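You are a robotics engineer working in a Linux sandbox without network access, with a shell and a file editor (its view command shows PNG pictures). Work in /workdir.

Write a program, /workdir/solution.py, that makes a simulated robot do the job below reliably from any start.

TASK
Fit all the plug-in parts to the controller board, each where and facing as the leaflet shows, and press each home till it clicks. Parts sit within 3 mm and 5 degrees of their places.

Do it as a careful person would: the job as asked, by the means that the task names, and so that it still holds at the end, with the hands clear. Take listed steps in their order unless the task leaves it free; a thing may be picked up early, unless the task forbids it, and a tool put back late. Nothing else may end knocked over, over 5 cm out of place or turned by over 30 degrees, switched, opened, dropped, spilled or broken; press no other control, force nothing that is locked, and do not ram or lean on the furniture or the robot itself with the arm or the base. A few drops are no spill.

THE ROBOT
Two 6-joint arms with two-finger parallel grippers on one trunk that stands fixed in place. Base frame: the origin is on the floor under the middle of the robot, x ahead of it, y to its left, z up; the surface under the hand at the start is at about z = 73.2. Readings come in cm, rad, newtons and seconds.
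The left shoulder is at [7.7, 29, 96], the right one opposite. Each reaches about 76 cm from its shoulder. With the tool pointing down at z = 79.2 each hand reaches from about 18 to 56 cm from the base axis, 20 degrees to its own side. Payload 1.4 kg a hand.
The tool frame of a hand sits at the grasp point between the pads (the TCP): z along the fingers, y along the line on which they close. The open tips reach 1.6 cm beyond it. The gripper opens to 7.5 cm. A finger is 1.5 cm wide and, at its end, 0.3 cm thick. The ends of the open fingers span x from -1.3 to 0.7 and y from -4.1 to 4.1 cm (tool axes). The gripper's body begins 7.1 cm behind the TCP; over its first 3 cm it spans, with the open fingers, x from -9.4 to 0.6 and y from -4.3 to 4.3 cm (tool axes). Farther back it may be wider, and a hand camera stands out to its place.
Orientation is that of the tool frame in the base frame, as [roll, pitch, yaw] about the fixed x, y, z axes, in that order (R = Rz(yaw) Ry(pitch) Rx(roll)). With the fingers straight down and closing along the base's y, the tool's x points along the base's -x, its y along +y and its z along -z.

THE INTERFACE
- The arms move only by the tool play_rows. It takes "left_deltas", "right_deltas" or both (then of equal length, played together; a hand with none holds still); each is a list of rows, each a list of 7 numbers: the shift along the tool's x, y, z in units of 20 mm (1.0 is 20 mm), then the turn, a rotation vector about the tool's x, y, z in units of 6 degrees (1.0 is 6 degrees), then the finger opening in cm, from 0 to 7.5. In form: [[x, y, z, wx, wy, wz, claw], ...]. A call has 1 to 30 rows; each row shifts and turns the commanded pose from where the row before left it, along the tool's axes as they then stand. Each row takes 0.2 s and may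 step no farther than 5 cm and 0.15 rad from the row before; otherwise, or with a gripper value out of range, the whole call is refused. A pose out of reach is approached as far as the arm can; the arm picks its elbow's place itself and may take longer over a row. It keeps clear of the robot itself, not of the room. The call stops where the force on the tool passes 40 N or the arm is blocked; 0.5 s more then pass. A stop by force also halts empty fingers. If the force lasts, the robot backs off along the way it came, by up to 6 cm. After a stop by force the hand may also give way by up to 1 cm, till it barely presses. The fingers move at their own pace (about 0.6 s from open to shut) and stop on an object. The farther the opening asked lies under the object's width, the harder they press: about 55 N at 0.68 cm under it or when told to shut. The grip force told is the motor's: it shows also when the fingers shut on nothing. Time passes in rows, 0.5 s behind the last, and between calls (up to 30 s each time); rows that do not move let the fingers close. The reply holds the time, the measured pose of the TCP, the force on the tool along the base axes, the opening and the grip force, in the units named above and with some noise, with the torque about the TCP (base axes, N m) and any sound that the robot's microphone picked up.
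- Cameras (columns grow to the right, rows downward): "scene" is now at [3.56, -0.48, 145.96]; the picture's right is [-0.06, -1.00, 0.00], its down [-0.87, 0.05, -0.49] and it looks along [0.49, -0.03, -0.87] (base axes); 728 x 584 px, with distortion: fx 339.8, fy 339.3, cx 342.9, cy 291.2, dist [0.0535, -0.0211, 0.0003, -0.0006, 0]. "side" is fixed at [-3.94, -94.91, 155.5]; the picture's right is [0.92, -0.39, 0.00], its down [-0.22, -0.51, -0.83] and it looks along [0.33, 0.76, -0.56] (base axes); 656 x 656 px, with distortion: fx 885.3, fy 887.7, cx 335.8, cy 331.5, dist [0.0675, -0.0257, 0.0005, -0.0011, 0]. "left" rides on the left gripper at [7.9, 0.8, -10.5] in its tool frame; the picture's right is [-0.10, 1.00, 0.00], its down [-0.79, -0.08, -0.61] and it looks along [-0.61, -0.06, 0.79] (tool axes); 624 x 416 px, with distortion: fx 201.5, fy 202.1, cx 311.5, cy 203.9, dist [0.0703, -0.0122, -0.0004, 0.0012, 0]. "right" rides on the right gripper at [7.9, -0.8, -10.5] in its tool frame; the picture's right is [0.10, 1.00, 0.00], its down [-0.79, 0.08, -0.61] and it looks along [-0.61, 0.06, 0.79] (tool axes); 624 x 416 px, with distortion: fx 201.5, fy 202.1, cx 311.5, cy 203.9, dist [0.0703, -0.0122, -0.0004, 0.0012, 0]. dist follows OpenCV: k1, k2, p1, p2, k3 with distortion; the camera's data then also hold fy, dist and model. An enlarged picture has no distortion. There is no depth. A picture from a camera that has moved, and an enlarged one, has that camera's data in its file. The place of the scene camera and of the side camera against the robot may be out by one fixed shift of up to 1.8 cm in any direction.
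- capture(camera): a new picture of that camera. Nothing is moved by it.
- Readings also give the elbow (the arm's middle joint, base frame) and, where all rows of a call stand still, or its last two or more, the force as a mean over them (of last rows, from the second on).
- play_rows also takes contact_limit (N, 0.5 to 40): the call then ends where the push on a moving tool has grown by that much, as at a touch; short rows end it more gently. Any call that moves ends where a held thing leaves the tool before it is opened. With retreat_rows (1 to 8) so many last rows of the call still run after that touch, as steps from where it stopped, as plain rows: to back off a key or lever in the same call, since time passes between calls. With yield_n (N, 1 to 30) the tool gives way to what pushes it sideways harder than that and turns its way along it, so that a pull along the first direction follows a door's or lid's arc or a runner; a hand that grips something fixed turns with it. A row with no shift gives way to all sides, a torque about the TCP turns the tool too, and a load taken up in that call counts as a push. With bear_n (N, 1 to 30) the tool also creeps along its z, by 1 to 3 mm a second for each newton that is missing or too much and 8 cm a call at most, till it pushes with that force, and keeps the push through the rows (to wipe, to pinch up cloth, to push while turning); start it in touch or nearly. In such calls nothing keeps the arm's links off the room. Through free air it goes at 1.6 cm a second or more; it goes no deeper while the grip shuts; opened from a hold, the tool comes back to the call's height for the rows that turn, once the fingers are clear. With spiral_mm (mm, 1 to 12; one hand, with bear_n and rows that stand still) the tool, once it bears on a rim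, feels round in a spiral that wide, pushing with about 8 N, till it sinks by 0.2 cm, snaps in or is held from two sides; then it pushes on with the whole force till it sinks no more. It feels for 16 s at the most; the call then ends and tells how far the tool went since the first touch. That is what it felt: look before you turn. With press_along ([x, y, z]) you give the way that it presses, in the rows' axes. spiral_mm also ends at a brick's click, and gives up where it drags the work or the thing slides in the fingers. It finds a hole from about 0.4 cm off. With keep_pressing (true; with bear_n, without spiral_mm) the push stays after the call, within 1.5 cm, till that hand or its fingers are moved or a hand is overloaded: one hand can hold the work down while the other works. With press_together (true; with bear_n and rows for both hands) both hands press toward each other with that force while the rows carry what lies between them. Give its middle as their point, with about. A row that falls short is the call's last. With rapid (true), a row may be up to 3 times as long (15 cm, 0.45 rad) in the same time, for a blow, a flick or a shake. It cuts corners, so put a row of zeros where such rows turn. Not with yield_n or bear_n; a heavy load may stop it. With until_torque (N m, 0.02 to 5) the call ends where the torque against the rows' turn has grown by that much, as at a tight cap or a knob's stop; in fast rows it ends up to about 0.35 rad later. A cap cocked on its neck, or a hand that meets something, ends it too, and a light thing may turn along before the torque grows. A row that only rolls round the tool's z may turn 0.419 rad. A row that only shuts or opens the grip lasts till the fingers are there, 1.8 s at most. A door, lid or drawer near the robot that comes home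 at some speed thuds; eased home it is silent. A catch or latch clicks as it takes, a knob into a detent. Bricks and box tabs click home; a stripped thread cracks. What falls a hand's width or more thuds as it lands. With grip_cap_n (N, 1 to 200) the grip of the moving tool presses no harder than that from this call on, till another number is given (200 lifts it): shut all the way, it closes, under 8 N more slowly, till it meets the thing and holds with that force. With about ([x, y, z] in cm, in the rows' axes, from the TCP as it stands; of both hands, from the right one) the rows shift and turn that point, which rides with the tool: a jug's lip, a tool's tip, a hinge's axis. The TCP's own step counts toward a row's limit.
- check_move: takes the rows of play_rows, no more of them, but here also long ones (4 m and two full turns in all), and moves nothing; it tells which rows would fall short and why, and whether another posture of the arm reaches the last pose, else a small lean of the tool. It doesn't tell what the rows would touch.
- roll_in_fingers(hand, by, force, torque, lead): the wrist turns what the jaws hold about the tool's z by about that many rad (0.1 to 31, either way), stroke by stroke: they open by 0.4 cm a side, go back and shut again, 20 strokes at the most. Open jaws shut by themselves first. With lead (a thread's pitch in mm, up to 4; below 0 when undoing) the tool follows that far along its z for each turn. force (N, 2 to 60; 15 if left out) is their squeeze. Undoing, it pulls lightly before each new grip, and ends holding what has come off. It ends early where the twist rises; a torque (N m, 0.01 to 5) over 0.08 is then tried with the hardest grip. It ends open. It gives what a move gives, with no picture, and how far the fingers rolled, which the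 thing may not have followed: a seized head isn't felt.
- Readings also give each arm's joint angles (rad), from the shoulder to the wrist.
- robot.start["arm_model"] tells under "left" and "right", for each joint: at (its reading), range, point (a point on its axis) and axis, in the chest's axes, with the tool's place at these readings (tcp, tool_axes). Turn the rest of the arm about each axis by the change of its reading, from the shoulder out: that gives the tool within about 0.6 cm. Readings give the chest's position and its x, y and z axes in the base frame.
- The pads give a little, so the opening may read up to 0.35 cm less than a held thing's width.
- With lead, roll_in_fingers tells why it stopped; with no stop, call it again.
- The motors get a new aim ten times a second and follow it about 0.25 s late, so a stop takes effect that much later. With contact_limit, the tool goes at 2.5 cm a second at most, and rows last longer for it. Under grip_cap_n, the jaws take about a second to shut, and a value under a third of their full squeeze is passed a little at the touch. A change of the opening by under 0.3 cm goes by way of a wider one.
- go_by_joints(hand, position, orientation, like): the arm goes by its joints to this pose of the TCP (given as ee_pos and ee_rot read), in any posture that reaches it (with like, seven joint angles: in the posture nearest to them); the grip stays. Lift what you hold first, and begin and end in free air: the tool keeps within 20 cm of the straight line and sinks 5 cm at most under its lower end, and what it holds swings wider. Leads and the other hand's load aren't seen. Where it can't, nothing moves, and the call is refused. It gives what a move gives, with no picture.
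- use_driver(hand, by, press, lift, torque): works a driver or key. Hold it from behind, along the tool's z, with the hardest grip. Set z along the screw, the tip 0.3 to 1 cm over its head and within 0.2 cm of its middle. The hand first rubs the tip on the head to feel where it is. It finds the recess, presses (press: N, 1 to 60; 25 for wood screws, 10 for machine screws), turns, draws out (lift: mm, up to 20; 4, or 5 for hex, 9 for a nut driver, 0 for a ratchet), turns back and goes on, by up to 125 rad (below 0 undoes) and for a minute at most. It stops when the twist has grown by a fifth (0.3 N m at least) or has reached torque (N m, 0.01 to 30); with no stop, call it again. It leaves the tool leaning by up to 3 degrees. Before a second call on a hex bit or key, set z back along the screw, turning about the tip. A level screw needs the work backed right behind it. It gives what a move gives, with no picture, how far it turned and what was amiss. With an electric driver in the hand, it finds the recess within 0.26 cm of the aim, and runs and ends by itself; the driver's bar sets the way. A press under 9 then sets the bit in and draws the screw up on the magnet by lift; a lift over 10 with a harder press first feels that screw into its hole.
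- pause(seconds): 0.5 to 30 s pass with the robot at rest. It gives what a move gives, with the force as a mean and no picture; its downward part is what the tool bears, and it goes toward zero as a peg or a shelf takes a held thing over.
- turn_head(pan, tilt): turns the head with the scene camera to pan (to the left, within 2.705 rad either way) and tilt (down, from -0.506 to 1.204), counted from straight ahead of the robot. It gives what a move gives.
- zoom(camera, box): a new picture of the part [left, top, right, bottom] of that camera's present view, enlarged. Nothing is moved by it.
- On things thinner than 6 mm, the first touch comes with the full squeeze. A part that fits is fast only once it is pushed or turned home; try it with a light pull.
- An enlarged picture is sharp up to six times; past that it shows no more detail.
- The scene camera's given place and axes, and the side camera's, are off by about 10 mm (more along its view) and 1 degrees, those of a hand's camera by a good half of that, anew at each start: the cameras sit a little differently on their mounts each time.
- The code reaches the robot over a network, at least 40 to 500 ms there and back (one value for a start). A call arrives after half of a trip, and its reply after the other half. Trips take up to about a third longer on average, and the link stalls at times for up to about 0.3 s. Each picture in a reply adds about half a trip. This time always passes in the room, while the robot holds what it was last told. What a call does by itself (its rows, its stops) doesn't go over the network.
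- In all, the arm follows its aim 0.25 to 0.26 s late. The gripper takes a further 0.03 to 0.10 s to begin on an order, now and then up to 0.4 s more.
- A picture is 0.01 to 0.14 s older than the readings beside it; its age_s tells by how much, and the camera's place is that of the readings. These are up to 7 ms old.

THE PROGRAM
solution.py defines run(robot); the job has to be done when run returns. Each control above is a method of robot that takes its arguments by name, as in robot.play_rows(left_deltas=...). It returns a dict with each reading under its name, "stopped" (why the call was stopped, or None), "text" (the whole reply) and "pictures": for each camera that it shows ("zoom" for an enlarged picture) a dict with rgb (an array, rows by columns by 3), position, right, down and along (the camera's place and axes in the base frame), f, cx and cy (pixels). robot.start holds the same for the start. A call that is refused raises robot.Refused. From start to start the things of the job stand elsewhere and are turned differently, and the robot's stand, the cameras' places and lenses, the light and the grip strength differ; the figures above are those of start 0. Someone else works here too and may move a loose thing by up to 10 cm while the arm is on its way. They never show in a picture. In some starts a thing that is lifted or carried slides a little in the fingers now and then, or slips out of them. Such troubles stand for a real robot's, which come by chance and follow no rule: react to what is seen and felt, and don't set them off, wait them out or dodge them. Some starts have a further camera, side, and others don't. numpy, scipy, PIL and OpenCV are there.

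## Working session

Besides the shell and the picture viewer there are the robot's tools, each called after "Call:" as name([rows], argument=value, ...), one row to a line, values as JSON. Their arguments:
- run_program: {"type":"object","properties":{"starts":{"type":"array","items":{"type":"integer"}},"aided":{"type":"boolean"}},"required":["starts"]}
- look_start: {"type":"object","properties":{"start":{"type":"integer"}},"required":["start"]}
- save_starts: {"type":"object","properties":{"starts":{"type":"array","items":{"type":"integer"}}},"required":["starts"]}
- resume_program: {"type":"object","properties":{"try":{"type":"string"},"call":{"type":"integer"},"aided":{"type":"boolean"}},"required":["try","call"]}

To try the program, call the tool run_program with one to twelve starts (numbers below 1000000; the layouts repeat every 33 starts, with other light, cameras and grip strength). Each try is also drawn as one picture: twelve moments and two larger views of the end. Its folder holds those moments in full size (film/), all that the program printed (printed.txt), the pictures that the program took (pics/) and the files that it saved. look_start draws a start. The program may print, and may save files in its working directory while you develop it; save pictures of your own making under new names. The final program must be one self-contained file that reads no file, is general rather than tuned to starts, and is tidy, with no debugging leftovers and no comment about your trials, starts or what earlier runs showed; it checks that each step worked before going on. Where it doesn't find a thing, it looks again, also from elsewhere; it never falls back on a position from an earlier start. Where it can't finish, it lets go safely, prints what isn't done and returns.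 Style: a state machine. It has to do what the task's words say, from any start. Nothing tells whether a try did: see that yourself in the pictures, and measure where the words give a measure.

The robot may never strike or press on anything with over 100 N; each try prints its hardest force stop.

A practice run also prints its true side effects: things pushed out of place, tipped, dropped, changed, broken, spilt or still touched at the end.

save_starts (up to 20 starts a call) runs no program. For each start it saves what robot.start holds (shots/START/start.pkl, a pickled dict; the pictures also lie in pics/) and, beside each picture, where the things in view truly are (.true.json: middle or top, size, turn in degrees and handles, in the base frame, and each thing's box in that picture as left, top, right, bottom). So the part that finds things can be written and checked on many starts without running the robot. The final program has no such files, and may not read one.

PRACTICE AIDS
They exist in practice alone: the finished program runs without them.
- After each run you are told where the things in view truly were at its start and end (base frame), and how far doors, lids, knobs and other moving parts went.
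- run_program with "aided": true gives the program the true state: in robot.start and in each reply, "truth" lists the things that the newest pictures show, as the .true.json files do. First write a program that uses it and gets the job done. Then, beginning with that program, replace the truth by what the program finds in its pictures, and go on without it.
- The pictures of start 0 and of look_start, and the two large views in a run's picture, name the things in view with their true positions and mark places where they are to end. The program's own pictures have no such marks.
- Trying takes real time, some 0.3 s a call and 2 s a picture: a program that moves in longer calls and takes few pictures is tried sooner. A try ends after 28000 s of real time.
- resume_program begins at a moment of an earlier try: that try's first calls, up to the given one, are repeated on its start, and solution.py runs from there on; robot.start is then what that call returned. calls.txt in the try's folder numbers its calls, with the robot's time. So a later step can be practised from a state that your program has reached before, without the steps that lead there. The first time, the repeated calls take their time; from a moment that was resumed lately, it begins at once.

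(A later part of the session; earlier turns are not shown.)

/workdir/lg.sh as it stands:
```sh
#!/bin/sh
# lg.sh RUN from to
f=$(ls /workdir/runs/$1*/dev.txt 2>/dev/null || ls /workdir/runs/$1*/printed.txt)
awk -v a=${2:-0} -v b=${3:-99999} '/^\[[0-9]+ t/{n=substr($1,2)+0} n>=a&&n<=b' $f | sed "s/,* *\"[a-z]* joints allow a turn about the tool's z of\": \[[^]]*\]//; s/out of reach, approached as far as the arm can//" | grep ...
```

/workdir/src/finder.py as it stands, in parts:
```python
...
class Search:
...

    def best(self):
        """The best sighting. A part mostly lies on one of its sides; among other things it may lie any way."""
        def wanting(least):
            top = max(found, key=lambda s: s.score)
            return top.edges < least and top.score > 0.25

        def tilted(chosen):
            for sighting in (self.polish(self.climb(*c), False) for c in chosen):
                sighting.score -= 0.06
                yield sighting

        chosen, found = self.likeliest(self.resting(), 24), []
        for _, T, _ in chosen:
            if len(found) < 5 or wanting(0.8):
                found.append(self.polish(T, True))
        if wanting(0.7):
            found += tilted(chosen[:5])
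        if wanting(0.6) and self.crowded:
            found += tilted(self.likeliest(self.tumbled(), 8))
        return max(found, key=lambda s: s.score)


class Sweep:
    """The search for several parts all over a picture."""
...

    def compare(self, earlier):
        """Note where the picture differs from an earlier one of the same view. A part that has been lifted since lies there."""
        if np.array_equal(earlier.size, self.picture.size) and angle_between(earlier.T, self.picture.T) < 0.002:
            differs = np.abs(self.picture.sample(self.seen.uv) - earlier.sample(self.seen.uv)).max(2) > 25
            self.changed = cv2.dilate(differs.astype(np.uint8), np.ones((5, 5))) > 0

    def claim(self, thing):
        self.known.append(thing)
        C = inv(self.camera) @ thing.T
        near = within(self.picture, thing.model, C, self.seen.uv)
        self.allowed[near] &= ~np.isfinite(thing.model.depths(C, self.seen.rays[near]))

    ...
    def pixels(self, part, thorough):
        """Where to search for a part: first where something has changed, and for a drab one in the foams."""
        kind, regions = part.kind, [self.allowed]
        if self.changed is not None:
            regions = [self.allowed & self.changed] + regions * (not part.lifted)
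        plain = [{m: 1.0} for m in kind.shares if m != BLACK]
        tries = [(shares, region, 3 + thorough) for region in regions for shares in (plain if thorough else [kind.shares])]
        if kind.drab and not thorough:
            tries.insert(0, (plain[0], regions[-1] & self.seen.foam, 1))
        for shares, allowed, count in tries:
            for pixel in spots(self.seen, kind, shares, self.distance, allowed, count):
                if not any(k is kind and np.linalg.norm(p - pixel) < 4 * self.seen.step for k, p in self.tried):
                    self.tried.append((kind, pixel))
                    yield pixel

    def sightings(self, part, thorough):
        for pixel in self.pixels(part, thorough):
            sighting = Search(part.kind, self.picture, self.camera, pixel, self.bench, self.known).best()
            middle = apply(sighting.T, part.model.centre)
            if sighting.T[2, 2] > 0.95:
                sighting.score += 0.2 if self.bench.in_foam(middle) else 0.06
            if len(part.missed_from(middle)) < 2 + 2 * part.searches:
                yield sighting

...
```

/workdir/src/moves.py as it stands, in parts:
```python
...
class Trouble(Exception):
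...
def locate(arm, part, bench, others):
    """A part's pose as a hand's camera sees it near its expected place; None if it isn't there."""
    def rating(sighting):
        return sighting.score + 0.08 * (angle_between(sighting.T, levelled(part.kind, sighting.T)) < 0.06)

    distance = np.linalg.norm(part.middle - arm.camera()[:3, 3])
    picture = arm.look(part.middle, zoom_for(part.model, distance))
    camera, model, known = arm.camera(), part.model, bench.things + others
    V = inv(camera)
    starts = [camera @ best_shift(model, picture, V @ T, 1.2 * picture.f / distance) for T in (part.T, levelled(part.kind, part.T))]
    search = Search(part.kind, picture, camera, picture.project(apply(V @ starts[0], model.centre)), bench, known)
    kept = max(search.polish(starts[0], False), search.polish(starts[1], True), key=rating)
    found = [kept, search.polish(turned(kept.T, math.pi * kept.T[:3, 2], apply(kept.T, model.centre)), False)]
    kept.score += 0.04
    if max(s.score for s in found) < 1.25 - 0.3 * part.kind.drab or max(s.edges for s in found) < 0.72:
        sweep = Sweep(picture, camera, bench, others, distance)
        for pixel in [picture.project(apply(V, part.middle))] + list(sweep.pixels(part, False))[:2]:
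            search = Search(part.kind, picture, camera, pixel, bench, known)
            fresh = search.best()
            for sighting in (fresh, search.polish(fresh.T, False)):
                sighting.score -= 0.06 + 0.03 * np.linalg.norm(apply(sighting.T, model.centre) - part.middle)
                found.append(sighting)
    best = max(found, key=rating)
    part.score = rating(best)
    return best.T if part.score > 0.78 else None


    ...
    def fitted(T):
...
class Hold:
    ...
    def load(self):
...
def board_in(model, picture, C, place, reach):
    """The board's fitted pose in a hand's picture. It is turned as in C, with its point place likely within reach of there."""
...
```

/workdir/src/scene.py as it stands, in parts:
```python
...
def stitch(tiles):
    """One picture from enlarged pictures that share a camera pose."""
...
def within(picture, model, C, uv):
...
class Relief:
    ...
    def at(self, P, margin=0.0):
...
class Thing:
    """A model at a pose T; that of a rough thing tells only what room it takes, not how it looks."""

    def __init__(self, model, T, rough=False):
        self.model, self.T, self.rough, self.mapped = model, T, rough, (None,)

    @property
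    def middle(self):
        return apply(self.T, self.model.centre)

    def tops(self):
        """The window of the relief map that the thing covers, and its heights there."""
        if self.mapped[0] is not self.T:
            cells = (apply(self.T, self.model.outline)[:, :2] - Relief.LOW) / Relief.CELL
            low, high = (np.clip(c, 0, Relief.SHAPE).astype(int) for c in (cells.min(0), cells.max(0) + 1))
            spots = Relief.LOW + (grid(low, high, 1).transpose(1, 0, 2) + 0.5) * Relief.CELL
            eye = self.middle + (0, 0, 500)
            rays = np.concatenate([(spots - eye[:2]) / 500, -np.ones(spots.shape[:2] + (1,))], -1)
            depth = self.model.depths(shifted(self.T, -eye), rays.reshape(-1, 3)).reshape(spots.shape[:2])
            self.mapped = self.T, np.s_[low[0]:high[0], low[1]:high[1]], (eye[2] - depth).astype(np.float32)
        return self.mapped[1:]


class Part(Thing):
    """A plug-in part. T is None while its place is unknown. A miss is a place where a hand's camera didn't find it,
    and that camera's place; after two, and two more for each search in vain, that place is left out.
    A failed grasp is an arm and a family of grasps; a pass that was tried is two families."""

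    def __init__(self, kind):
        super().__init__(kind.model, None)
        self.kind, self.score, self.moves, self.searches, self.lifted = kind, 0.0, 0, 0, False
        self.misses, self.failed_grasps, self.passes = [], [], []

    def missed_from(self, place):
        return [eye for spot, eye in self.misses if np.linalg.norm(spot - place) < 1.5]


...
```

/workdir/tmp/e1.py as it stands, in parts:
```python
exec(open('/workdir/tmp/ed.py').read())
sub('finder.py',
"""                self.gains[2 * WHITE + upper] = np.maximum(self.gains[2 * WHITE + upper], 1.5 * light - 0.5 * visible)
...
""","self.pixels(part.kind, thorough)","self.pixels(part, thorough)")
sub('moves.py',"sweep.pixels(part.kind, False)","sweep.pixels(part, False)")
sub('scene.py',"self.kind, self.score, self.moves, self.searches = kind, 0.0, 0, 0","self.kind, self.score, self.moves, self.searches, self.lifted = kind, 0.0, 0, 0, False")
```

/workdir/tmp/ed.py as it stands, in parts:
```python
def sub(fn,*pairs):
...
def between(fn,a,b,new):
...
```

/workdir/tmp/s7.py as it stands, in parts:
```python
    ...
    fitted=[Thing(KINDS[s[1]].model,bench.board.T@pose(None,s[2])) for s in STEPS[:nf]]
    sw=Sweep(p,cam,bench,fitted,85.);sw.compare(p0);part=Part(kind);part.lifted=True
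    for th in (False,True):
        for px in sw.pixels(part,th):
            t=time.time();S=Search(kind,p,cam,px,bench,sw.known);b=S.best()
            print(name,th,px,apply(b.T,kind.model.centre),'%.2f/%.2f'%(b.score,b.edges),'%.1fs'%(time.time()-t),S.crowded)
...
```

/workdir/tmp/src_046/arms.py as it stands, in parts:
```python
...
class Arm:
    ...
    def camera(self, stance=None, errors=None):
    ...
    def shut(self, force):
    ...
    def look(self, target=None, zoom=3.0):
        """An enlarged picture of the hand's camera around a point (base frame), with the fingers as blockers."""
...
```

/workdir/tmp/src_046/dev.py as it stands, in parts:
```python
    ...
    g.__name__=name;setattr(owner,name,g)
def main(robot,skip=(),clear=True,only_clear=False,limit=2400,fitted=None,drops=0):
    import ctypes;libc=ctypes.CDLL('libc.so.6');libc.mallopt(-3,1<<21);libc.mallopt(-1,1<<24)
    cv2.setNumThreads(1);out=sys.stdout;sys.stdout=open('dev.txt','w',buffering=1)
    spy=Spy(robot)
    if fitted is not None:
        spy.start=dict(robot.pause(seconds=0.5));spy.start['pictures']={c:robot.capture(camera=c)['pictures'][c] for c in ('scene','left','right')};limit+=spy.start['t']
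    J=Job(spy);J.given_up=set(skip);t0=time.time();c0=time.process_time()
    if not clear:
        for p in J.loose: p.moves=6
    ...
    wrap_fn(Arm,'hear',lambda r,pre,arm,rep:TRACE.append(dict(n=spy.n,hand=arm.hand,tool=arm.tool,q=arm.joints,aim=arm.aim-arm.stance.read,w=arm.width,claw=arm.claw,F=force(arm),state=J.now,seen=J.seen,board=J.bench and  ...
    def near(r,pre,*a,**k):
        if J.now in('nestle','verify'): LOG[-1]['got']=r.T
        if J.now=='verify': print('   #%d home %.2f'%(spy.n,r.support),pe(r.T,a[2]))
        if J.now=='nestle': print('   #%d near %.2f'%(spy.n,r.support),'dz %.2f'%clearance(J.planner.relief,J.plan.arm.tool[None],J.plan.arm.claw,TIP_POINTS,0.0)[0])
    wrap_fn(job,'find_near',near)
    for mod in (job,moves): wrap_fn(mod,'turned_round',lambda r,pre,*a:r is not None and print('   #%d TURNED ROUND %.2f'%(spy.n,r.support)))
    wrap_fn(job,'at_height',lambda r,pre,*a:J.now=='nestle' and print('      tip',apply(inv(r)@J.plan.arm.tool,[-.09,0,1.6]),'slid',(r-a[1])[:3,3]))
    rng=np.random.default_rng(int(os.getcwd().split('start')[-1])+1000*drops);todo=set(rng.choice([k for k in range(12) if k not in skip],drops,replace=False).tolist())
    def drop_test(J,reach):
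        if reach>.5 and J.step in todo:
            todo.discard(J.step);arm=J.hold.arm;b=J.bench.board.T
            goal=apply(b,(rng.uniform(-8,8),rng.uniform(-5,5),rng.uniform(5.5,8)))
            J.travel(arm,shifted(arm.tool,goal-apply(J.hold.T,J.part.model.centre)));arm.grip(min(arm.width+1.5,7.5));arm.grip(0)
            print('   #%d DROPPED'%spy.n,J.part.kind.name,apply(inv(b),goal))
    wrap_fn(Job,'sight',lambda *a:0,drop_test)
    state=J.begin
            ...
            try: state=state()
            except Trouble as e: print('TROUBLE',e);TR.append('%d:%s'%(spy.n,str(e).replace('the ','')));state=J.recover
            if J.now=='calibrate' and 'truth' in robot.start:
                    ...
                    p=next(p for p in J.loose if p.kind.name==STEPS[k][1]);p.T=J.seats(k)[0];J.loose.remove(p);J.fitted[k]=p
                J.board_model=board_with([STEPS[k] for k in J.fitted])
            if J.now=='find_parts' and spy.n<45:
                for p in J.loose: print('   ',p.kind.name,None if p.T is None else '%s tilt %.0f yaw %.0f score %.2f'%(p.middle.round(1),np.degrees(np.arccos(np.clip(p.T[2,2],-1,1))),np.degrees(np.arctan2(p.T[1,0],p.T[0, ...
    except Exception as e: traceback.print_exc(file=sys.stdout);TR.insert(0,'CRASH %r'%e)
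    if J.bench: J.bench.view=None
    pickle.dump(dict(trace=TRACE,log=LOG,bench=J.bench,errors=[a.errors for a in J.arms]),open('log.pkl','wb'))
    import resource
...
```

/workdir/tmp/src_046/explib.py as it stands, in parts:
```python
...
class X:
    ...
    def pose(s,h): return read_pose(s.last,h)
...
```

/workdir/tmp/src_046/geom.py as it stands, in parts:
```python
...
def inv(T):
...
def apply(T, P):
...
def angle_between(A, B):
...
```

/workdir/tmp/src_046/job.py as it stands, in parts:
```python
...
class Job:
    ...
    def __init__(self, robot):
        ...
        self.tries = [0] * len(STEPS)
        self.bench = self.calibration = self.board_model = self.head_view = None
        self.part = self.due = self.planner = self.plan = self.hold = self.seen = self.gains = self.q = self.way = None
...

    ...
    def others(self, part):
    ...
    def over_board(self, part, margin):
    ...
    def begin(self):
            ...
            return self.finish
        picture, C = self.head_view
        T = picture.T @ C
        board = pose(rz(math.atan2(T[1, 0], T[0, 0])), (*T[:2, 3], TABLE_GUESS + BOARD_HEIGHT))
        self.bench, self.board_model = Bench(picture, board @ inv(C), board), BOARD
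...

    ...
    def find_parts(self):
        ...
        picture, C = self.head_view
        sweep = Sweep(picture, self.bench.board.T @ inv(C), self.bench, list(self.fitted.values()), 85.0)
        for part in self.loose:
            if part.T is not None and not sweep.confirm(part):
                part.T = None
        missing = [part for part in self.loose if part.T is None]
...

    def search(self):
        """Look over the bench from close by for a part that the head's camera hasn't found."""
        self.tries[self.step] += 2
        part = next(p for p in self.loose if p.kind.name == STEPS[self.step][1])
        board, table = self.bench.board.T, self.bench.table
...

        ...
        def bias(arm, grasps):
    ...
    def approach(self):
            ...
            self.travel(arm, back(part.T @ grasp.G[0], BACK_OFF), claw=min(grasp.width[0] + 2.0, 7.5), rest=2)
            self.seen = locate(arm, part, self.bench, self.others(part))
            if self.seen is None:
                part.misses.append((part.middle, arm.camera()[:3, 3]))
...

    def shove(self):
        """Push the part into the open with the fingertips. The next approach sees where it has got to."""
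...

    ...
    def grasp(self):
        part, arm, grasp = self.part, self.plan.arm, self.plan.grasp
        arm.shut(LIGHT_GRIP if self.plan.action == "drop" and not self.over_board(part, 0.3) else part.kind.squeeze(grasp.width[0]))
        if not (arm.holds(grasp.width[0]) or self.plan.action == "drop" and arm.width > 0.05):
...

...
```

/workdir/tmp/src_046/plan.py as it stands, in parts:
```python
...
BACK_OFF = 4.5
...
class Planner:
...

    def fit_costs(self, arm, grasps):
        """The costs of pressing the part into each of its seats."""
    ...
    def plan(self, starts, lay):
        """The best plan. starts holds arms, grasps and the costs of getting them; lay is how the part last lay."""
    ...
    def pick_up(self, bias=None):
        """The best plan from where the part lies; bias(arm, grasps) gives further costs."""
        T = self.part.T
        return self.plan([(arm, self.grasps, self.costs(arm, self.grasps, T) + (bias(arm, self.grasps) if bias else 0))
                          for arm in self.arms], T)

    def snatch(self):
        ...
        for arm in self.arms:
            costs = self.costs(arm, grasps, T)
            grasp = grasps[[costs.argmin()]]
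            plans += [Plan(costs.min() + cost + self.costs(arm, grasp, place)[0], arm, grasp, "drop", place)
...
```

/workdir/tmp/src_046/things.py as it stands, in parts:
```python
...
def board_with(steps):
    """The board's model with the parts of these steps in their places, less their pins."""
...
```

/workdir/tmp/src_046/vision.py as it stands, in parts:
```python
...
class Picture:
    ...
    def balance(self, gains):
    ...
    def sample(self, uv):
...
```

View /workdir/tmp/m.jpg

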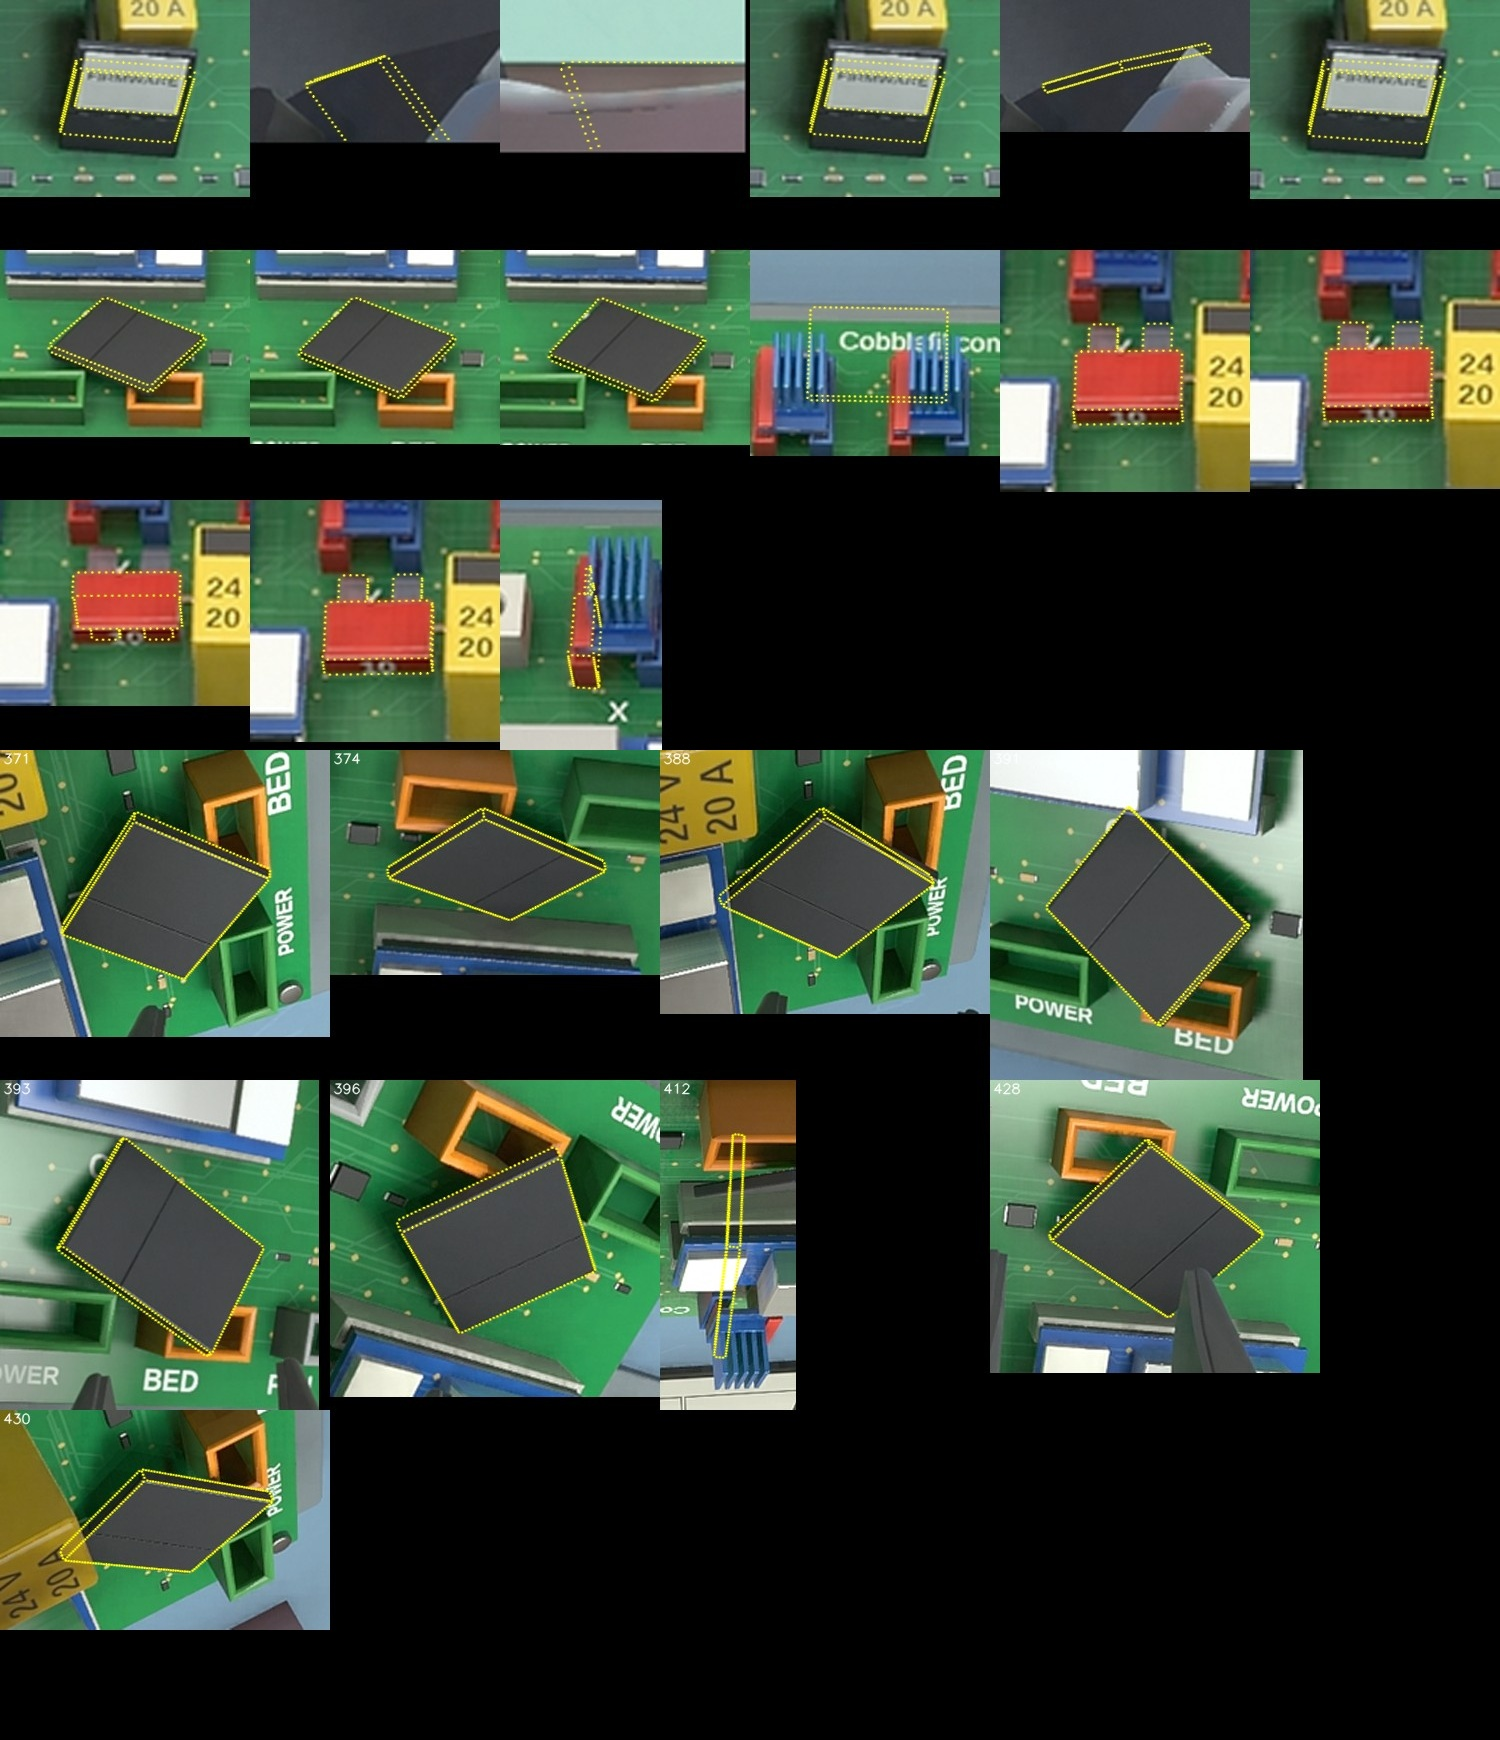

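```bash
cd /workdir; cat > tmp/e2.py <<'E'
exec(open('/workdir/tmp/ed.py').read())
sub('scene.py',"self.kind, self.score, self.moves, self.searches, self.lifted = kind, 0.0, 0, 0, False","self.kind, self.score, self.moves, self.searches, self.origin = kind, 0.0, 0, 0, None",
'''    """A plug-in part. T is None while its place is unknown. A miss is a place where a hand's camera didn't find it,
    and that camera's place; after two, and two more for each search in vain, that place is left out.
''','''    """A plug-in part. T is None while its place is unknown; origin is its pose when it was first gripped.
    A miss is a place where a hand's camera didn't find it, and that camera's place; after two,
    and two more for each search in vain, that place is left out.
''',
'''    def missed_from(self, place):''','''    @property
    def handled(self):
        return self.origin is not None

    def missed_from(self, place):''')
between('finder.py',"    def compare(self, earlier):","    def claim(",'''    def compare(self, earlier):
        """Note where the picture differs from an earlier one of the same view, but for the arms at its lower edge."""
        if np.array_equal(earlier.size, self.picture.size) and angle_between(earlier.T, self.picture.T) < 0.002:
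            differs = np.abs(self.picture.sample(self.seen.uv) - earlier.sample(self.seen.uv)).max(2) > 25
            patches = cv2.connectedComponents(cv2.dilate(differs.astype(np.uint8), np.ones((5, 5))))[1]
            self.changed = (patches > 0) & ~np.isin(patches, patches[-8:])

''')
sub('finder.py',
'''        """Where to search for a part: first where something has changed, and for a drab one in the foams."""
        kind, regions = part.kind, [self.allowed]
        if self.changed is not None:
            regions = [self.allowed & self.changed] + regions * (not part.lifted)
''','''        """Where to search for a part: first where something has changed, and for a drab one in the foams.
        One that has been handled can lie only there, or where it came from."""
        kind, regions = part.kind, [self.allowed]
        if self.changed is not None and part.handled:
            regions = [self.allowed & (self.changed | within(self.picture, kind.model, inv(self.camera) @ part.origin, self.seen.uv))]
        elif self.changed is not None:
            regions.insert(0, self.allowed & self.changed)
''',
'''    def best(self):
        """The best sighting. A part mostly lies on one of its sides; among other things it may lie any way."""
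        def wanting(least):
            top = max(found, key=lambda s: s.score)
            return top.edges < least and top.score > 0.25
''','''    def best(self, fallen):
        """The best sighting. A part mostly lies on one of its sides; among other things it may lie any way, above all if it has fallen."""
        def wanting(least):
            top = max(found, key=lambda s: s.score)
            return top.edges < least + 0.2 * (fallen and self.crowded) and top.score > 0.25
''',"self.bench, self.known).best()","self.bench, self.known).best(part.handled)")
sub('moves.py',"search.best()","search.best(part.handled)")
sub('plan.py',
'''    def fit_costs(self, arm, grasps):''','''    def unseen(self, grasps):
        """For each grasp: the share of the part that the things around it hide from a hand that is about to close in."""
        T, model = self.part.T, self.part.model
        points = apply(T, (model.outline + model.centre) / 2)
        points[:, 2] = np.maximum(points[:, 2], self.relief.at(points, 0.1) + 0.1)
        sights = (T @ grasps.G)[:, None, :3] @ np.append(CAMERA_PLACE - (0, 0, BACK_OFF), 1) - points
        ways = points + np.linspace(0.02, 0.26, 13)[:, None, None, None] * sights
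        return (self.relief.at(ways) > ways[..., 2]).any(0).mean(1)

    def first_costs(self, arm, grasps):
        """The costs of gripping the part where it lies."""
        costs = self.costs(arm, grasps, self.part.T)
        k = np.flatnonzero(np.isfinite(costs))
        costs[k] += 8 * np.maximum(self.unseen(grasps[k]) - 0.5, 0)
        return costs

    def fit_costs(self, arm, grasps):''',
'''        T = self.part.T
        return self.plan([(arm, self.grasps, self.costs(arm, self.grasps, T) + (bias(arm, self.grasps) if bias else 0))
                          for arm in self.arms], T)''','''        return self.plan([(arm, self.grasps, self.first_costs(arm, self.grasps) + (bias(arm, self.grasps) if bias else 0))
                          for arm in self.arms], self.part.T)''',
'''            costs = self.costs(arm, grasps, T)
            grasp = grasps''','''            costs = self.first_costs(arm, grasps)
            grasp = grasps''')
sub('job.py',
"self.bench = self.calibration = self.board_model = self.head_view = None","self.bench = self.calibration = self.board_model = self.head_view = self.first_view = None",
'''        picture, C = self.head_view
        T = picture.T @ C
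''','''        picture, C = self.first_view = self.head_view
        T = picture.T @ C
''',
'''list(self.fitted.values()), 85.0)
''','''list(self.fitted.values()), 85.0)
        if self.head_view is not self.first_view:
            sweep.compare(self.first_view[0])
''',
"        self.tries[self.step] += 2\n","        self.tries[self.step] += 3\n",
'''            self.seen = locate(arm, part, self.bench, self.others(part))
''','''            blind = part.score > Sweep.SURE and self.over_board(part, 0.0) and self.planner.unseen(grasp)[0] > 0.6
            self.seen = self.locate_by_board(arm) if blind else locate(arm, part, self.bench, self.others(part))
''',
'''    def shove(self):''','''    def locate_by_board(self, arm):
        """Where a hand's camera would see a part that is hidden from it, going by the board on which it lies."""
        part, board = self.part, self.bench.board.T
        got = board_in(self.board_model, arm.look(part.middle, 3.0), inv(arm.camera()) @ board, apply(inv(board), part.middle), 0.8)
        part.score = Sweep.SURE if part.failed_grasps else part.score
        return arm.camera() @ got.T @ inv(board) @ part.T if got.support > 0.4 else None

    def shove(self):''',
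'''        arm.shut(LIGHT_GRIP if''','''        part.origin = part.origin if part.handled else part.T
        arm.shut(LIGHT_GRIP if''')
sub('job.py',"        part.score = Sweep.SURE if part.failed_grasps else part.score\n","")
E
python tmp/e2.py; sed -i 's/part.lifted=True/part.origin=pose()/; s/S.best()/S.best(True)/' tmp/s7.py; grep -n "def pose" -A6 src/geom.py; python tmp/s7.py
```

```text
47:def pose(R=None, p=(0, 0, 0)):
48-    R = np.eye(3) if R is None else R
49-    T = np.zeros(R.shape[:-2] + (4, 4))
50-    T[..., :3, :3], T[..., :3, 3], T[..., 3, 3] = R, p, 1
51-    return T
52-
53-
[1331.  512.] [1331.  512.] [2714 1130] [2714 1130] [[-0.31 -0.12]
 [-0.16 -0.26]]
card False [1014.  498.] [42.31 18.07 75.01] 0.19/0.17 0.4s True
card False [1611.  654.] [ 34.74 -11.07  76.65] 1.29/0.92 1.0s True
card False [1635.  627.] [ 34.78 -11.09  76.55] 1.29/0.92 3.7s True
card False [1596.  621.] [ 34.74 -11.07  76.65] 1.29/0.92 1.4s True
card True [1620.  636.] [ 34.79 -11.1   76.53] 1.31/0.92 3.4s True
card True [1593.  660.] [ 34.74 -11.07  76.65] 1.29/0.92 0.8s True
card True [1611.  519.] [ 41.1  -10.79  76.5 ] 0.44/0.44 3.4s True
card True [1497.  600.] [38.   -6.8  75.57] 0.25/0.24 0.5s True
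[1330.  514.] [1330.  514.] [2710 1131] [2710 1131] [[-0.02  0.01]
 [-0.03 -0.01]]
card False [1245.  576.] [38.44  3.99 76.2 ] 0.90/0.75 3.4s True
card False [1281.  579.] [38.63  4.05 75.68] 0.90/0.72 2.7s True
card False [1209.  573.] [38.68  4.05 75.57] 0.85/0.68 2.3s True
card True [1305.  423.] [47.74  2.43 73.95] 0.58/0.64 2.7s True
[1332.  514.] [1332.  514.] [2714 1135] [2714 1135] [[-0.01 -0.14]
 [ 0.03 -0.12]]
red fuse False [1200.  471.] [43.76  6.71 75.39] 1.73/0.84 0.9s True
red fuse False [1179.  483.] [43.76  6.71 75.38] 1.72/0.89 1.0s True
red fuse False [1212.  492.] [43.56  6.69 75.04] 1.23/0.82 1.1s True
red fuse True [1224.  480.] [43.68  6.7  75.53] 1.70/0.88 1.0s True
red fuse True [1122.  420.] [45.44 10.52 76.29] 0.72/0.77 2.9s True
red fuse True [1239.  540.] [39.06  5.13 76.11] -0.04/0.29 0.3s True
red fuse True [1146.  606.] [37.87  9.66 74.13] 0.00/0.00 0.3s True
red fuse True [1083.  603.] [36.93 12.02 76.11] 0.04/0.19 0.2s True
red fuse True [2019.  738.] [ 32.53 -32.48  74.05] -0.30/0.06 0.2s False
```

View /workdir/tmp/m.jpg

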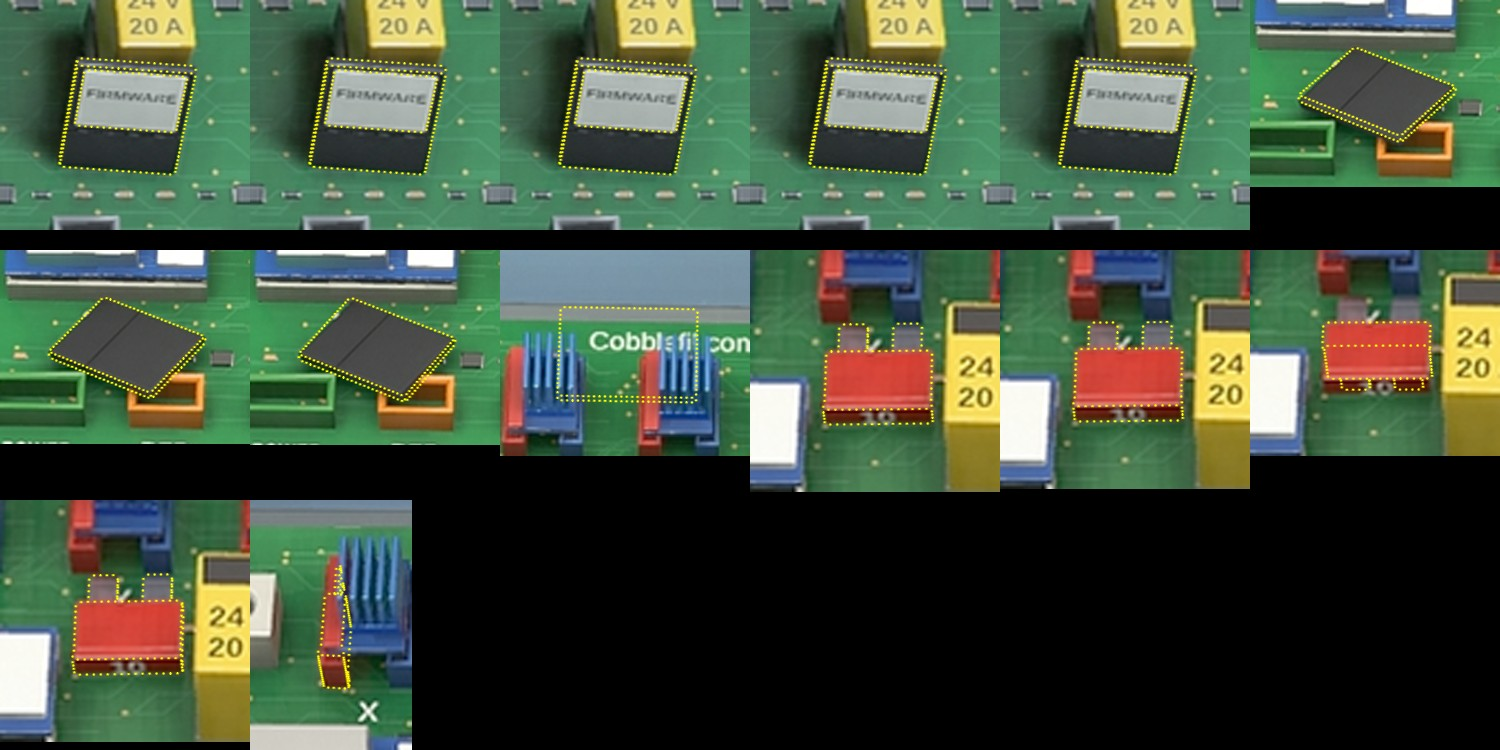

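```bash
cd /workdir; cat > tmp/e3.py <<'E'
exec(open('/workdir/tmp/ed.py').read())
sub('dev.py',"fitted=None,drops=0):","fitted=None,drops=0,first=None,pool=range(12)):",
"[k for k in range(12) if k not in skip]","[k for k in pool if k not in skip]",
"                J.board_model=board_with([STEPS[k] for k in J.fitted])\n","""                J.board_model=board_with([STEPS[k] for k in J.fitted])
                if first:
                    import glob,devlib;F=sorted(glob.glob('/workdir/runs/%s/pics/*_zoom.png'%first),key=lambda f:int(os.path.basename(f).split('_')[0]))[:8]
                    p=stitch([devlib.load(f) for f in F]);p.balance(J.gains);J.first_view=p,None
                    next(p for p in J.loose if p.kind.name==STEPS[len(fitted)][1]).origin=pose()
""")
E
python tmp/e3.py; cat mkdev.sh; cat > solution.py <<'E'
import sys,os
sys.path.insert(0,'/workdir/src')
import dev
def run(robot):
    n=int(os.getcwd().split('start')[-1].split('_')[0]);k={187:6,189:6,193:10}[n]
    dev.main(robot,limit=450,fitted=range(k),skip=set(range(k+1,13)),first='046_start%d'%n)
E
```

```text
#!/bin/sh
# usage: mkdev.sh "args of dev.main"
cat > /workdir/solution.py <<EOT
import sys
sys.path.insert(0,'/workdir/src')
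import dev
def run(robot):
    dev.main(robot,$1)
EOT
```

Call:
resume_program(try="046_start187", call=352)

```text
start 187: the program ran to its end; ended at 974 s after 136 calls; force stops 0; side effects: none; picture: runs/047_start187/film.png
truly, at the start (base frame, cm): stepper driver middle [48.6, -12.0, 74.3], turned -67.0 degrees; stepper driver middle [49.1, 0.9, 74.3], turned 76.0 degrees; stepper driver middle [30.5, -17.7, 75.1], turned 129.0 degrees; stepper driver middle [26.6, 2.0, 74.3], turned 46.0 degrees; processor module middle [38.8, 1.7, 74.4], turned -142.0 degrees; relay middle [30.2, 29.3, 74.0], turned -17.0 degrees; memory card middle [44.8, 18.0, 75.0], turned -90.0 degrees; terminal plug middle [19.8, -22.7, 74.2], turned -12.0 degrees; terminal plug middle [30.8, -48.9, 73.8], turned -72.0 degrees; terminal plug middle [49.9, -7.3, 74.2], turned -67.0 degrees; flat fuse middle [27.2, -44.8, 73.4], turned 111.0 degrees; flat fuse middle [25.8, -36.8, 73.4], turned 141.0 degrees; fan bridge middle [42.5, -25.0, 75.2], turned 2.0 degrees; controller board leaflet middle [62.8, -4.9, 86.5], turned -90.0 degrees; nozzle pack middle [37.5, 34.5, 74.1], turned -170.0 degrees; teal spares box lid flap middle [37.0, 46.0, 73.3], turned to 0.0 degrees (shut 90.0, open 0.0)
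truly, at the end (base frame, cm): stepper driver middle [41.1, -6.5, 76.6], turned -90.0 degrees; stepper driver middle [41.1, -9.5, 76.6], turned -90.0 degrees; stepper driver middle [41.1, -12.5, 76.6], turned -91.0 degrees; stepper driver middle [41.1, -15.5, 76.6], turned -91.0 degrees; processor module middle [37.1, -6.0, 76.3], turned -90.0 degrees; relay middle [37.1, -11.8, 77.1], turned -90.0 degrees; memory card middle [37.1, -16.8, 77.0], turned -89.0 degrees; terminal plug middle [19.8, -22.7, 74.2], turned -12.0 degrees; terminal plug middle [30.8, -48.9, 73.8], turned -72.0 degrees; terminal plug middle [49.9, -7.3, 74.2], turned -67.0 degrees; flat fuse middle [27.2, -44.8, 73.4], turned 111.0 degrees; flat fuse middle [25.8, -36.8, 73.4], turned 141.0 degrees; fan bridge middle [42.5, -25.0, 75.2], turned 2.0 degrees; teal spares box right lid wing middle [26.8, 54.5, 73.3], turned to 0.0 degrees (shut 90.0, open 0.0); teal spares box lid flap middle [37.0, 46.0, 73.3], turned to 0.0 degrees (shut 90.0, open 0.0); teal spares box lid middle [37.0, 54.8, 73.3], turned to -0.0 degrees (shut 90.0, open 0.0)
truly, parts that move: teal spares box lid flap turns from 90 (shut) to 0 (open) degrees: 0 at the start, 0 to 0 on the way, 0 at the end; teal spares box right lid wing turns from 90 (shut) to 0 (open) degrees: 0 at the start, 0 to 0 on the way, 0 at the end; teal spares box lid turns from 90 (shut) to 0 (open) degrees: -0 at the start, -0 to -0 on the way, -0 at the end
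real 230 cpu 72 sim 974 calls 132 mem 310 fitted 7 []
```

Call:
resume_program(try="046_start189", call=360)

```text
start 189: the program ran to its end; ended at 1121 s after 198 calls; force stops 0; side effects: none; picture: runs/048_start189/film.png
truly, at the start (base frame, cm): stepper driver middle [53.5, 2.4, 74.3], turned -103.0 degrees; stepper driver middle [39.6, -9.8, 75.4], turned 8.0 degrees; stepper driver middle [27.0, -2.6, 74.3], turned 85.0 degrees; stepper driver middle [53.2, -3.6, 74.3], turned -112.0 degrees; processor module middle [31.7, 11.7, 74.1], turned -148.0 degrees; relay middle [28.0, 25.4, 74.9], turned 115.0 degrees; memory card middle [49.8, 28.0, 75.0], turned -90.0 degrees; terminal plug middle [64.0, -24.7, 74.2], turned 95.0 degrees; terminal plug middle [27.6, -11.9, 74.2], turned -20.0 degrees; terminal plug middle [29.9, -7.4, 74.2], turned 68.0 degrees; flat fuse middle [53.7, -37.9, 73.4], turned 86.0 degrees; flat fuse middle [51.0, -8.6, 73.8], turned -6.0 degrees; fan bridge middle [35.6, -40.8, 75.2], turned -179.0 degrees; scrap tray middle [45.5, -51.0, 74.6], turned -90.0 degrees; controller board leaflet middle [69.1, 9.5, 86.5], turned -86.0 degrees; nozzle pack middle [42.5, 44.5, 74.1], turned -170.0 degrees
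truly, at the end (base frame, cm): stepper driver middle [46.1, 3.5, 76.6], turned -90.0 degrees; stepper driver middle [46.1, -2.5, 76.6], turned -90.0 degrees; stepper driver middle [46.1, 0.5, 76.6], turned -90.0 degrees; stepper driver middle [46.1, -5.5, 76.6], turned -90.0 degrees; processor module middle [42.1, 4.0, 76.4], turned -90.0 degrees; relay middle [42.1, -1.8, 77.1], turned -91.0 degrees; memory card middle [39.7, 3.3, 75.3], turned 0.0 degrees; terminal plug middle [64.0, -24.7, 74.2], turned 95.0 degrees; terminal plug middle [27.6, -11.9, 74.2], turned -20.0 degrees; terminal plug middle [29.9, -7.4, 74.2], turned 68.0 degrees; flat fuse middle [53.7, -37.9, 73.4], turned 86.0 degrees; flat fuse middle [51.0, -8.6, 73.8], turned -6.0 degrees; fan bridge middle [35.6, -40.8, 75.2], turned -179.0 degrees; controller board leaflet middle [69.1, 9.5, 86.5], turned -86.0 degrees; scrap tray middle [45.5, -51.0, 74.6], turned -90.0 degrees; nozzle pack middle [42.5, 44.5, 74.1], turned -170.0 degrees
truly, parts that move: teal spares box right lid wing turns from 90 (shut) to 0 (open) degrees: 0 at the start, 0 to 0 on the way, 0 at the end; teal spares box lid flap turns from 90 (shut) to 0 (open) degrees: 0 at the start, 0 to 0 on the way, 0 at the end
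real 432 cpu 212 sim 1121 calls 194 mem 490 fitted 6 ["59:fingers don't get down beside card", '81:no steady view of card', '104:fingers missed card', '139:fingers missed card', "178:fingers don't get down beside card"]
```

Call:
resume_program(try="046_start193", call=761)

```text
start 193: the program ran to its end; ended at 1664 s after 167 calls; force stops 0; side effects: none; picture: runs/049_start193/film.png
truly, at the start (base frame, cm): stepper driver middle [39.6, 3.0, 75.3], turned 167.0 degrees; stepper driver middle [39.2, 40.9, 74.3], turned -44.0 degrees; stepper driver middle [37.0, 8.5, 75.3], turned -175.0 degrees; stepper driver middle [68.4, 25.9, 74.3], turned -115.0 degrees; processor module middle [47.7, 40.6, 74.1], turned 24.0 degrees; relay middle [54.6, 18.5, 74.9], turned 131.0 degrees; memory card middle [49.8, 33.0, 75.0], turned -90.0 degrees; terminal plug middle [29.7, -31.3, 74.2], turned -17.0 degrees; terminal plug middle [55.8, -7.4, 74.2], turned -118.0 degrees; terminal plug middle [23.2, -8.2, 74.2], turned 34.0 degrees; flat fuse middle [55.0, 5.5, 73.4], turned 74.0 degrees; flat fuse middle [34.3, -8.8, 73.4], turned 145.0 degrees; fan bridge middle [49.1, -21.0, 75.8], turned -90.0 degrees; nozzle pack middle [42.5, 49.5, 74.1], turned -170.0 degrees; teal spares box lid flap middle [42.0, 61.0, 73.3], turned to 0.0 degrees (shut 90.0, open 0.0)
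truly, at the end (base frame, cm): stepper driver middle [46.1, 5.5, 76.6], turned -90.0 degrees; stepper driver middle [46.1, 8.5, 76.6], turned -92.0 degrees; stepper driver middle [46.1, 2.5, 76.6], turned -90.0 degrees; stepper driver middle [46.1, -0.5, 76.6], turned -90.0 degrees; processor module middle [42.1, 9.0, 76.3], turned -90.0 degrees; relay middle [42.1, 3.2, 77.1], turned -90.0 degrees; memory card middle [42.1, -1.8, 76.8], turned -90.0 degrees; terminal plug middle [37.8, 10.6, 76.5], turned -90.0 degrees; terminal plug middle [37.8, 7.4, 76.5], turned -92.0 degrees; terminal plug middle [37.7, 4.5, 76.5], turned -90.0 degrees; flat fuse middle [43.9, 5.3, 75.4], turned -89.0 degrees; flat fuse middle [34.3, -8.8, 73.4], turned 145.0 degrees; fan bridge middle [49.1, -21.0, 75.8], turned -90.0 degrees; controller board leaflet middle [71.5, 0.6, 86.5], turned -95.0 degrees; scrap tray middle [45.5, -46.0, 74.6], turned -90.0 degrees; nozzle pack middle [42.5, 49.5, 74.1], turned -170.0 degrees
truly, parts that move: teal spares box lid flap turns from 90 (shut) to 0 (open) degrees: 0 at the start, 0 to 0 on the way, 0 at the end; teal spares box right lid wing turns from 90 (shut) to 0 (open) degrees: 0 at the start, 0 to 0 on the way, 0 at the end; teal spares box lid turns from 90 (shut) to 0 (open) degrees: -0 at the start, -0 to -0 on the way, -0 at the end; teal spares box left lid wing turns from 90 (shut) to 0 (open) degrees: 0 at the start, 0 to 0 on the way, 0 at the end
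real 511 cpu 263 sim 1664 calls 163 mem 508 fitted 10 ["43:red fuse isn't where it was", "57:red fuse isn't where it was", "73:red fuse isn't where it was", '100:fingers missed red fuse', "116:red fuse isn't where it was", "142:fingers don't get round red fuse"]
```

```bash
cd /workdir; cat solution.py; ./lg.sh 048_start189 25 200 | grep -v extra | grep -v 'check every\|look_around\|recover\|find_parts' | cut -c1-150 | head -110
```

```text
import sys,os
sys.path.insert(0,'/workdir/src')
import dev
def run(robot):
    n=int(os.getcwd().split('start')[-1].split('_')[0]);k={187:6,189:6,193:10}[n]
    dev.main(robot,limit=450,fitted=range(k),skip=set(range(k+1,13)),first='046_start%d'%n)
    card [38.2  4.1 75.9] tilt 73 yaw -35 score 0.91
    green plug [ 63.3 -23.7  74. ] tilt 0 yaw 96 score 1.63
    orange plug [ 26.9 -11.4  74. ] tilt 0 yaw -20 score 1.45
    grey plug [29.2 -6.8 74. ] tilt 0 yaw 68 score 1.38
    red fuse [ 53.2 -37.1  73.2] tilt 88 yaw -93 score 1.87
    green fuse [50.  -7.7 73.9] tilt 89 yaw 115 score 1.29
    bridge [ 35.1 -40.   75.2] tilt 178 yaw -179 score 1.40
[39 t755 r115] approach card
   plan 15.2 l x-90+ tip[0.0, -0.11, 2.44] put [28.  5. 73.]
   #41 locate 1.25 [ -85.1 -147.5   49.4] [ 0.017 -0.336 -0.075]
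   plan 18.7 l x+90- tip[0.0, 0.11, 1.96] put [28.  5. 73.]
[41 t790 r130] straddle card
   reach 4 calls [ 0.005 -0.113 -0.117]
   reach 4 calls [-0.14   0.005 -0.291]
[50 t802 r135] nestle card
   creep False 6
   #59 near 0.63 dz -0.08
TROUBLE the fingers don't get down beside the card
[71 t822 r170] approach card
   plan 18.6 l x-90+ tip[0.0, -0.11, 2.44] put [28.  5. 73.]
   #73 locate 1.32 [ -84.7 -147.6   49.5] [ 0.071 -0.29  -0.076]
   plan 23.7 l x+90+ tip[0.0, 0.11, 3.14] put [28.  2. 73.]
   #75 JUMP [ -4.  28. -15.  62.  19.  17.]
   #77 locate 1.17 [ 82.  148.7 -53.4] [ 0.048  0.356 -0.076]
   plan 20.3 l x-90+ tip[0.0, -0.11, 2.44] put [28.  5. 73.]
   #79 locate 1.21 [ 137.8   27.7 -108.5] [1.93  0.634 1.373]
   plan 21.1 l y-45- tip[-0.23, 0.0, 2.42] pass > x+90+ tip[0.0, 0.11, 0.76] gap 0.70 3.0 [37. -1. 85.]
   #81 locate 0.93 [-138.   -29.   103.4] [-1.858 -0.75  -1.348]
   plan 20.4 l x-90+ tip[0.0, -0.11, 1.97] put [28.  5. 73.]
TROUBLE no steady view of the card
[93 t904 r240] approach card
   plan 23.7 l x-75+ tip[0.0, 0.03, 2.37] put [28.  5. 73.]
   #95 locate 1.45 [ 68.9 140.4 -57.3] [ 0.156 -0.286  0.14 ]
   plan 23.5 l x+75- tip[0.0, -0.03, 2.37] put [28.  5. 73.]
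[95 t916 r247] straddle card
   reach 2 calls [ 0.046 -0.026  0.106]
   reach 4 calls [-0.014  0.065 -0.122]
   reach 1 calls [0.047 0.071 0.049]
[103 t929 r252] grasp card
   #104 shut 0.01 14.0
TROUBLE the fingers missed the card
[116 t941 r273] approach card
   plan 9.4 l ?+45- tip[-0.3, -0.03, 1.58] drop [29.  4. 73.]
   #118 locate 1.23 [  1.   -0.1 179.9] [ 0.039  0.019 -0.068]
   plan 8.2 l ?+135- tip[0.3, -0.04, 1.58] drop [26.  4. 73.]
[118 t960 r293] straddle card
   reach 1 calls [ 0.044 -0.053  0.012]
   reach 1 calls [ 0.04  -0.054 -0.014]
[121 t974 r298] nestle card
   creep False 6
   #130 near 0.95 dz 0.52
      tip [-0.183 -0.109  1.446] slid [-0.392  0.046  0.573]
   reach 1 calls [-0.041  0.064 -0.011]
   reach 1 calls [0.053 0.076 0.041]
   creep True 2
   #137 near 0.61 dz -0.22
      tip [ 0.389 -0.096  1.892] slid [ 0.24  -0.036 -0.319]
[138 t993 r308] grasp card
   #139 shut 0.02 9.3
TROUBLE the fingers missed the card
[151 t1005 r331] approach card
   plan 9.8 r ?+45- tip[0.0, -0.06, 1.58] drop [26.  4. 73.]
   #153 locate 1.26 [  2.8  -2.1 179.5] [ 0.162  0.216 -0.381]
   plan 10.4 r ?+135- tip[0.3, -0.05, 1.58] drop [29.  4. 73.]
[153 t1029 r360] straddle card
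   reach 2 calls [ 0.016 -0.029  0.054]
   reach 1 calls [-0.02  -0.029 -0.051]
[156 t1049 r367] nestle card
   creep True 6
   #165 near 0.64 dz 0.36
      tip [0.857 0.231 2.093] slid [ 0.098  0.006 -0.145]
   reach 3 calls [-0.023  0.013  0.102]
   reach 1 calls [ 0.131 -0.156 -0.181]
   creep False 6
   #178 near 0.73 dz 0.25
TROUBLE the fingers don't get down beside the card
[190 t1083 r407] approach card
   plan 11.7 l ?+45- tip[0.0, -0.06, 1.58] drop [29.  4. 73.]
   #192 locate 1.28 [  2.8  -1.4 179.3] [ 0.185 -0.002 -0.319]
   plan 16.4 l ?+135- tip[0.3, -0.04, 1.58] drop [26.  4. 73.]
[192 t1109 r428] straddle card
   reach 1 calls [-0.052 -0.083 -0.003]
   reach 1 calls [ 0.013 -0.043 -0.032]
real 432 cpu 212 sim 1121 calls 194 mem 490 fitted 6 ["59:fingers don't get down beside card", '81:no steady view of card', '104:fingers missed card',
```

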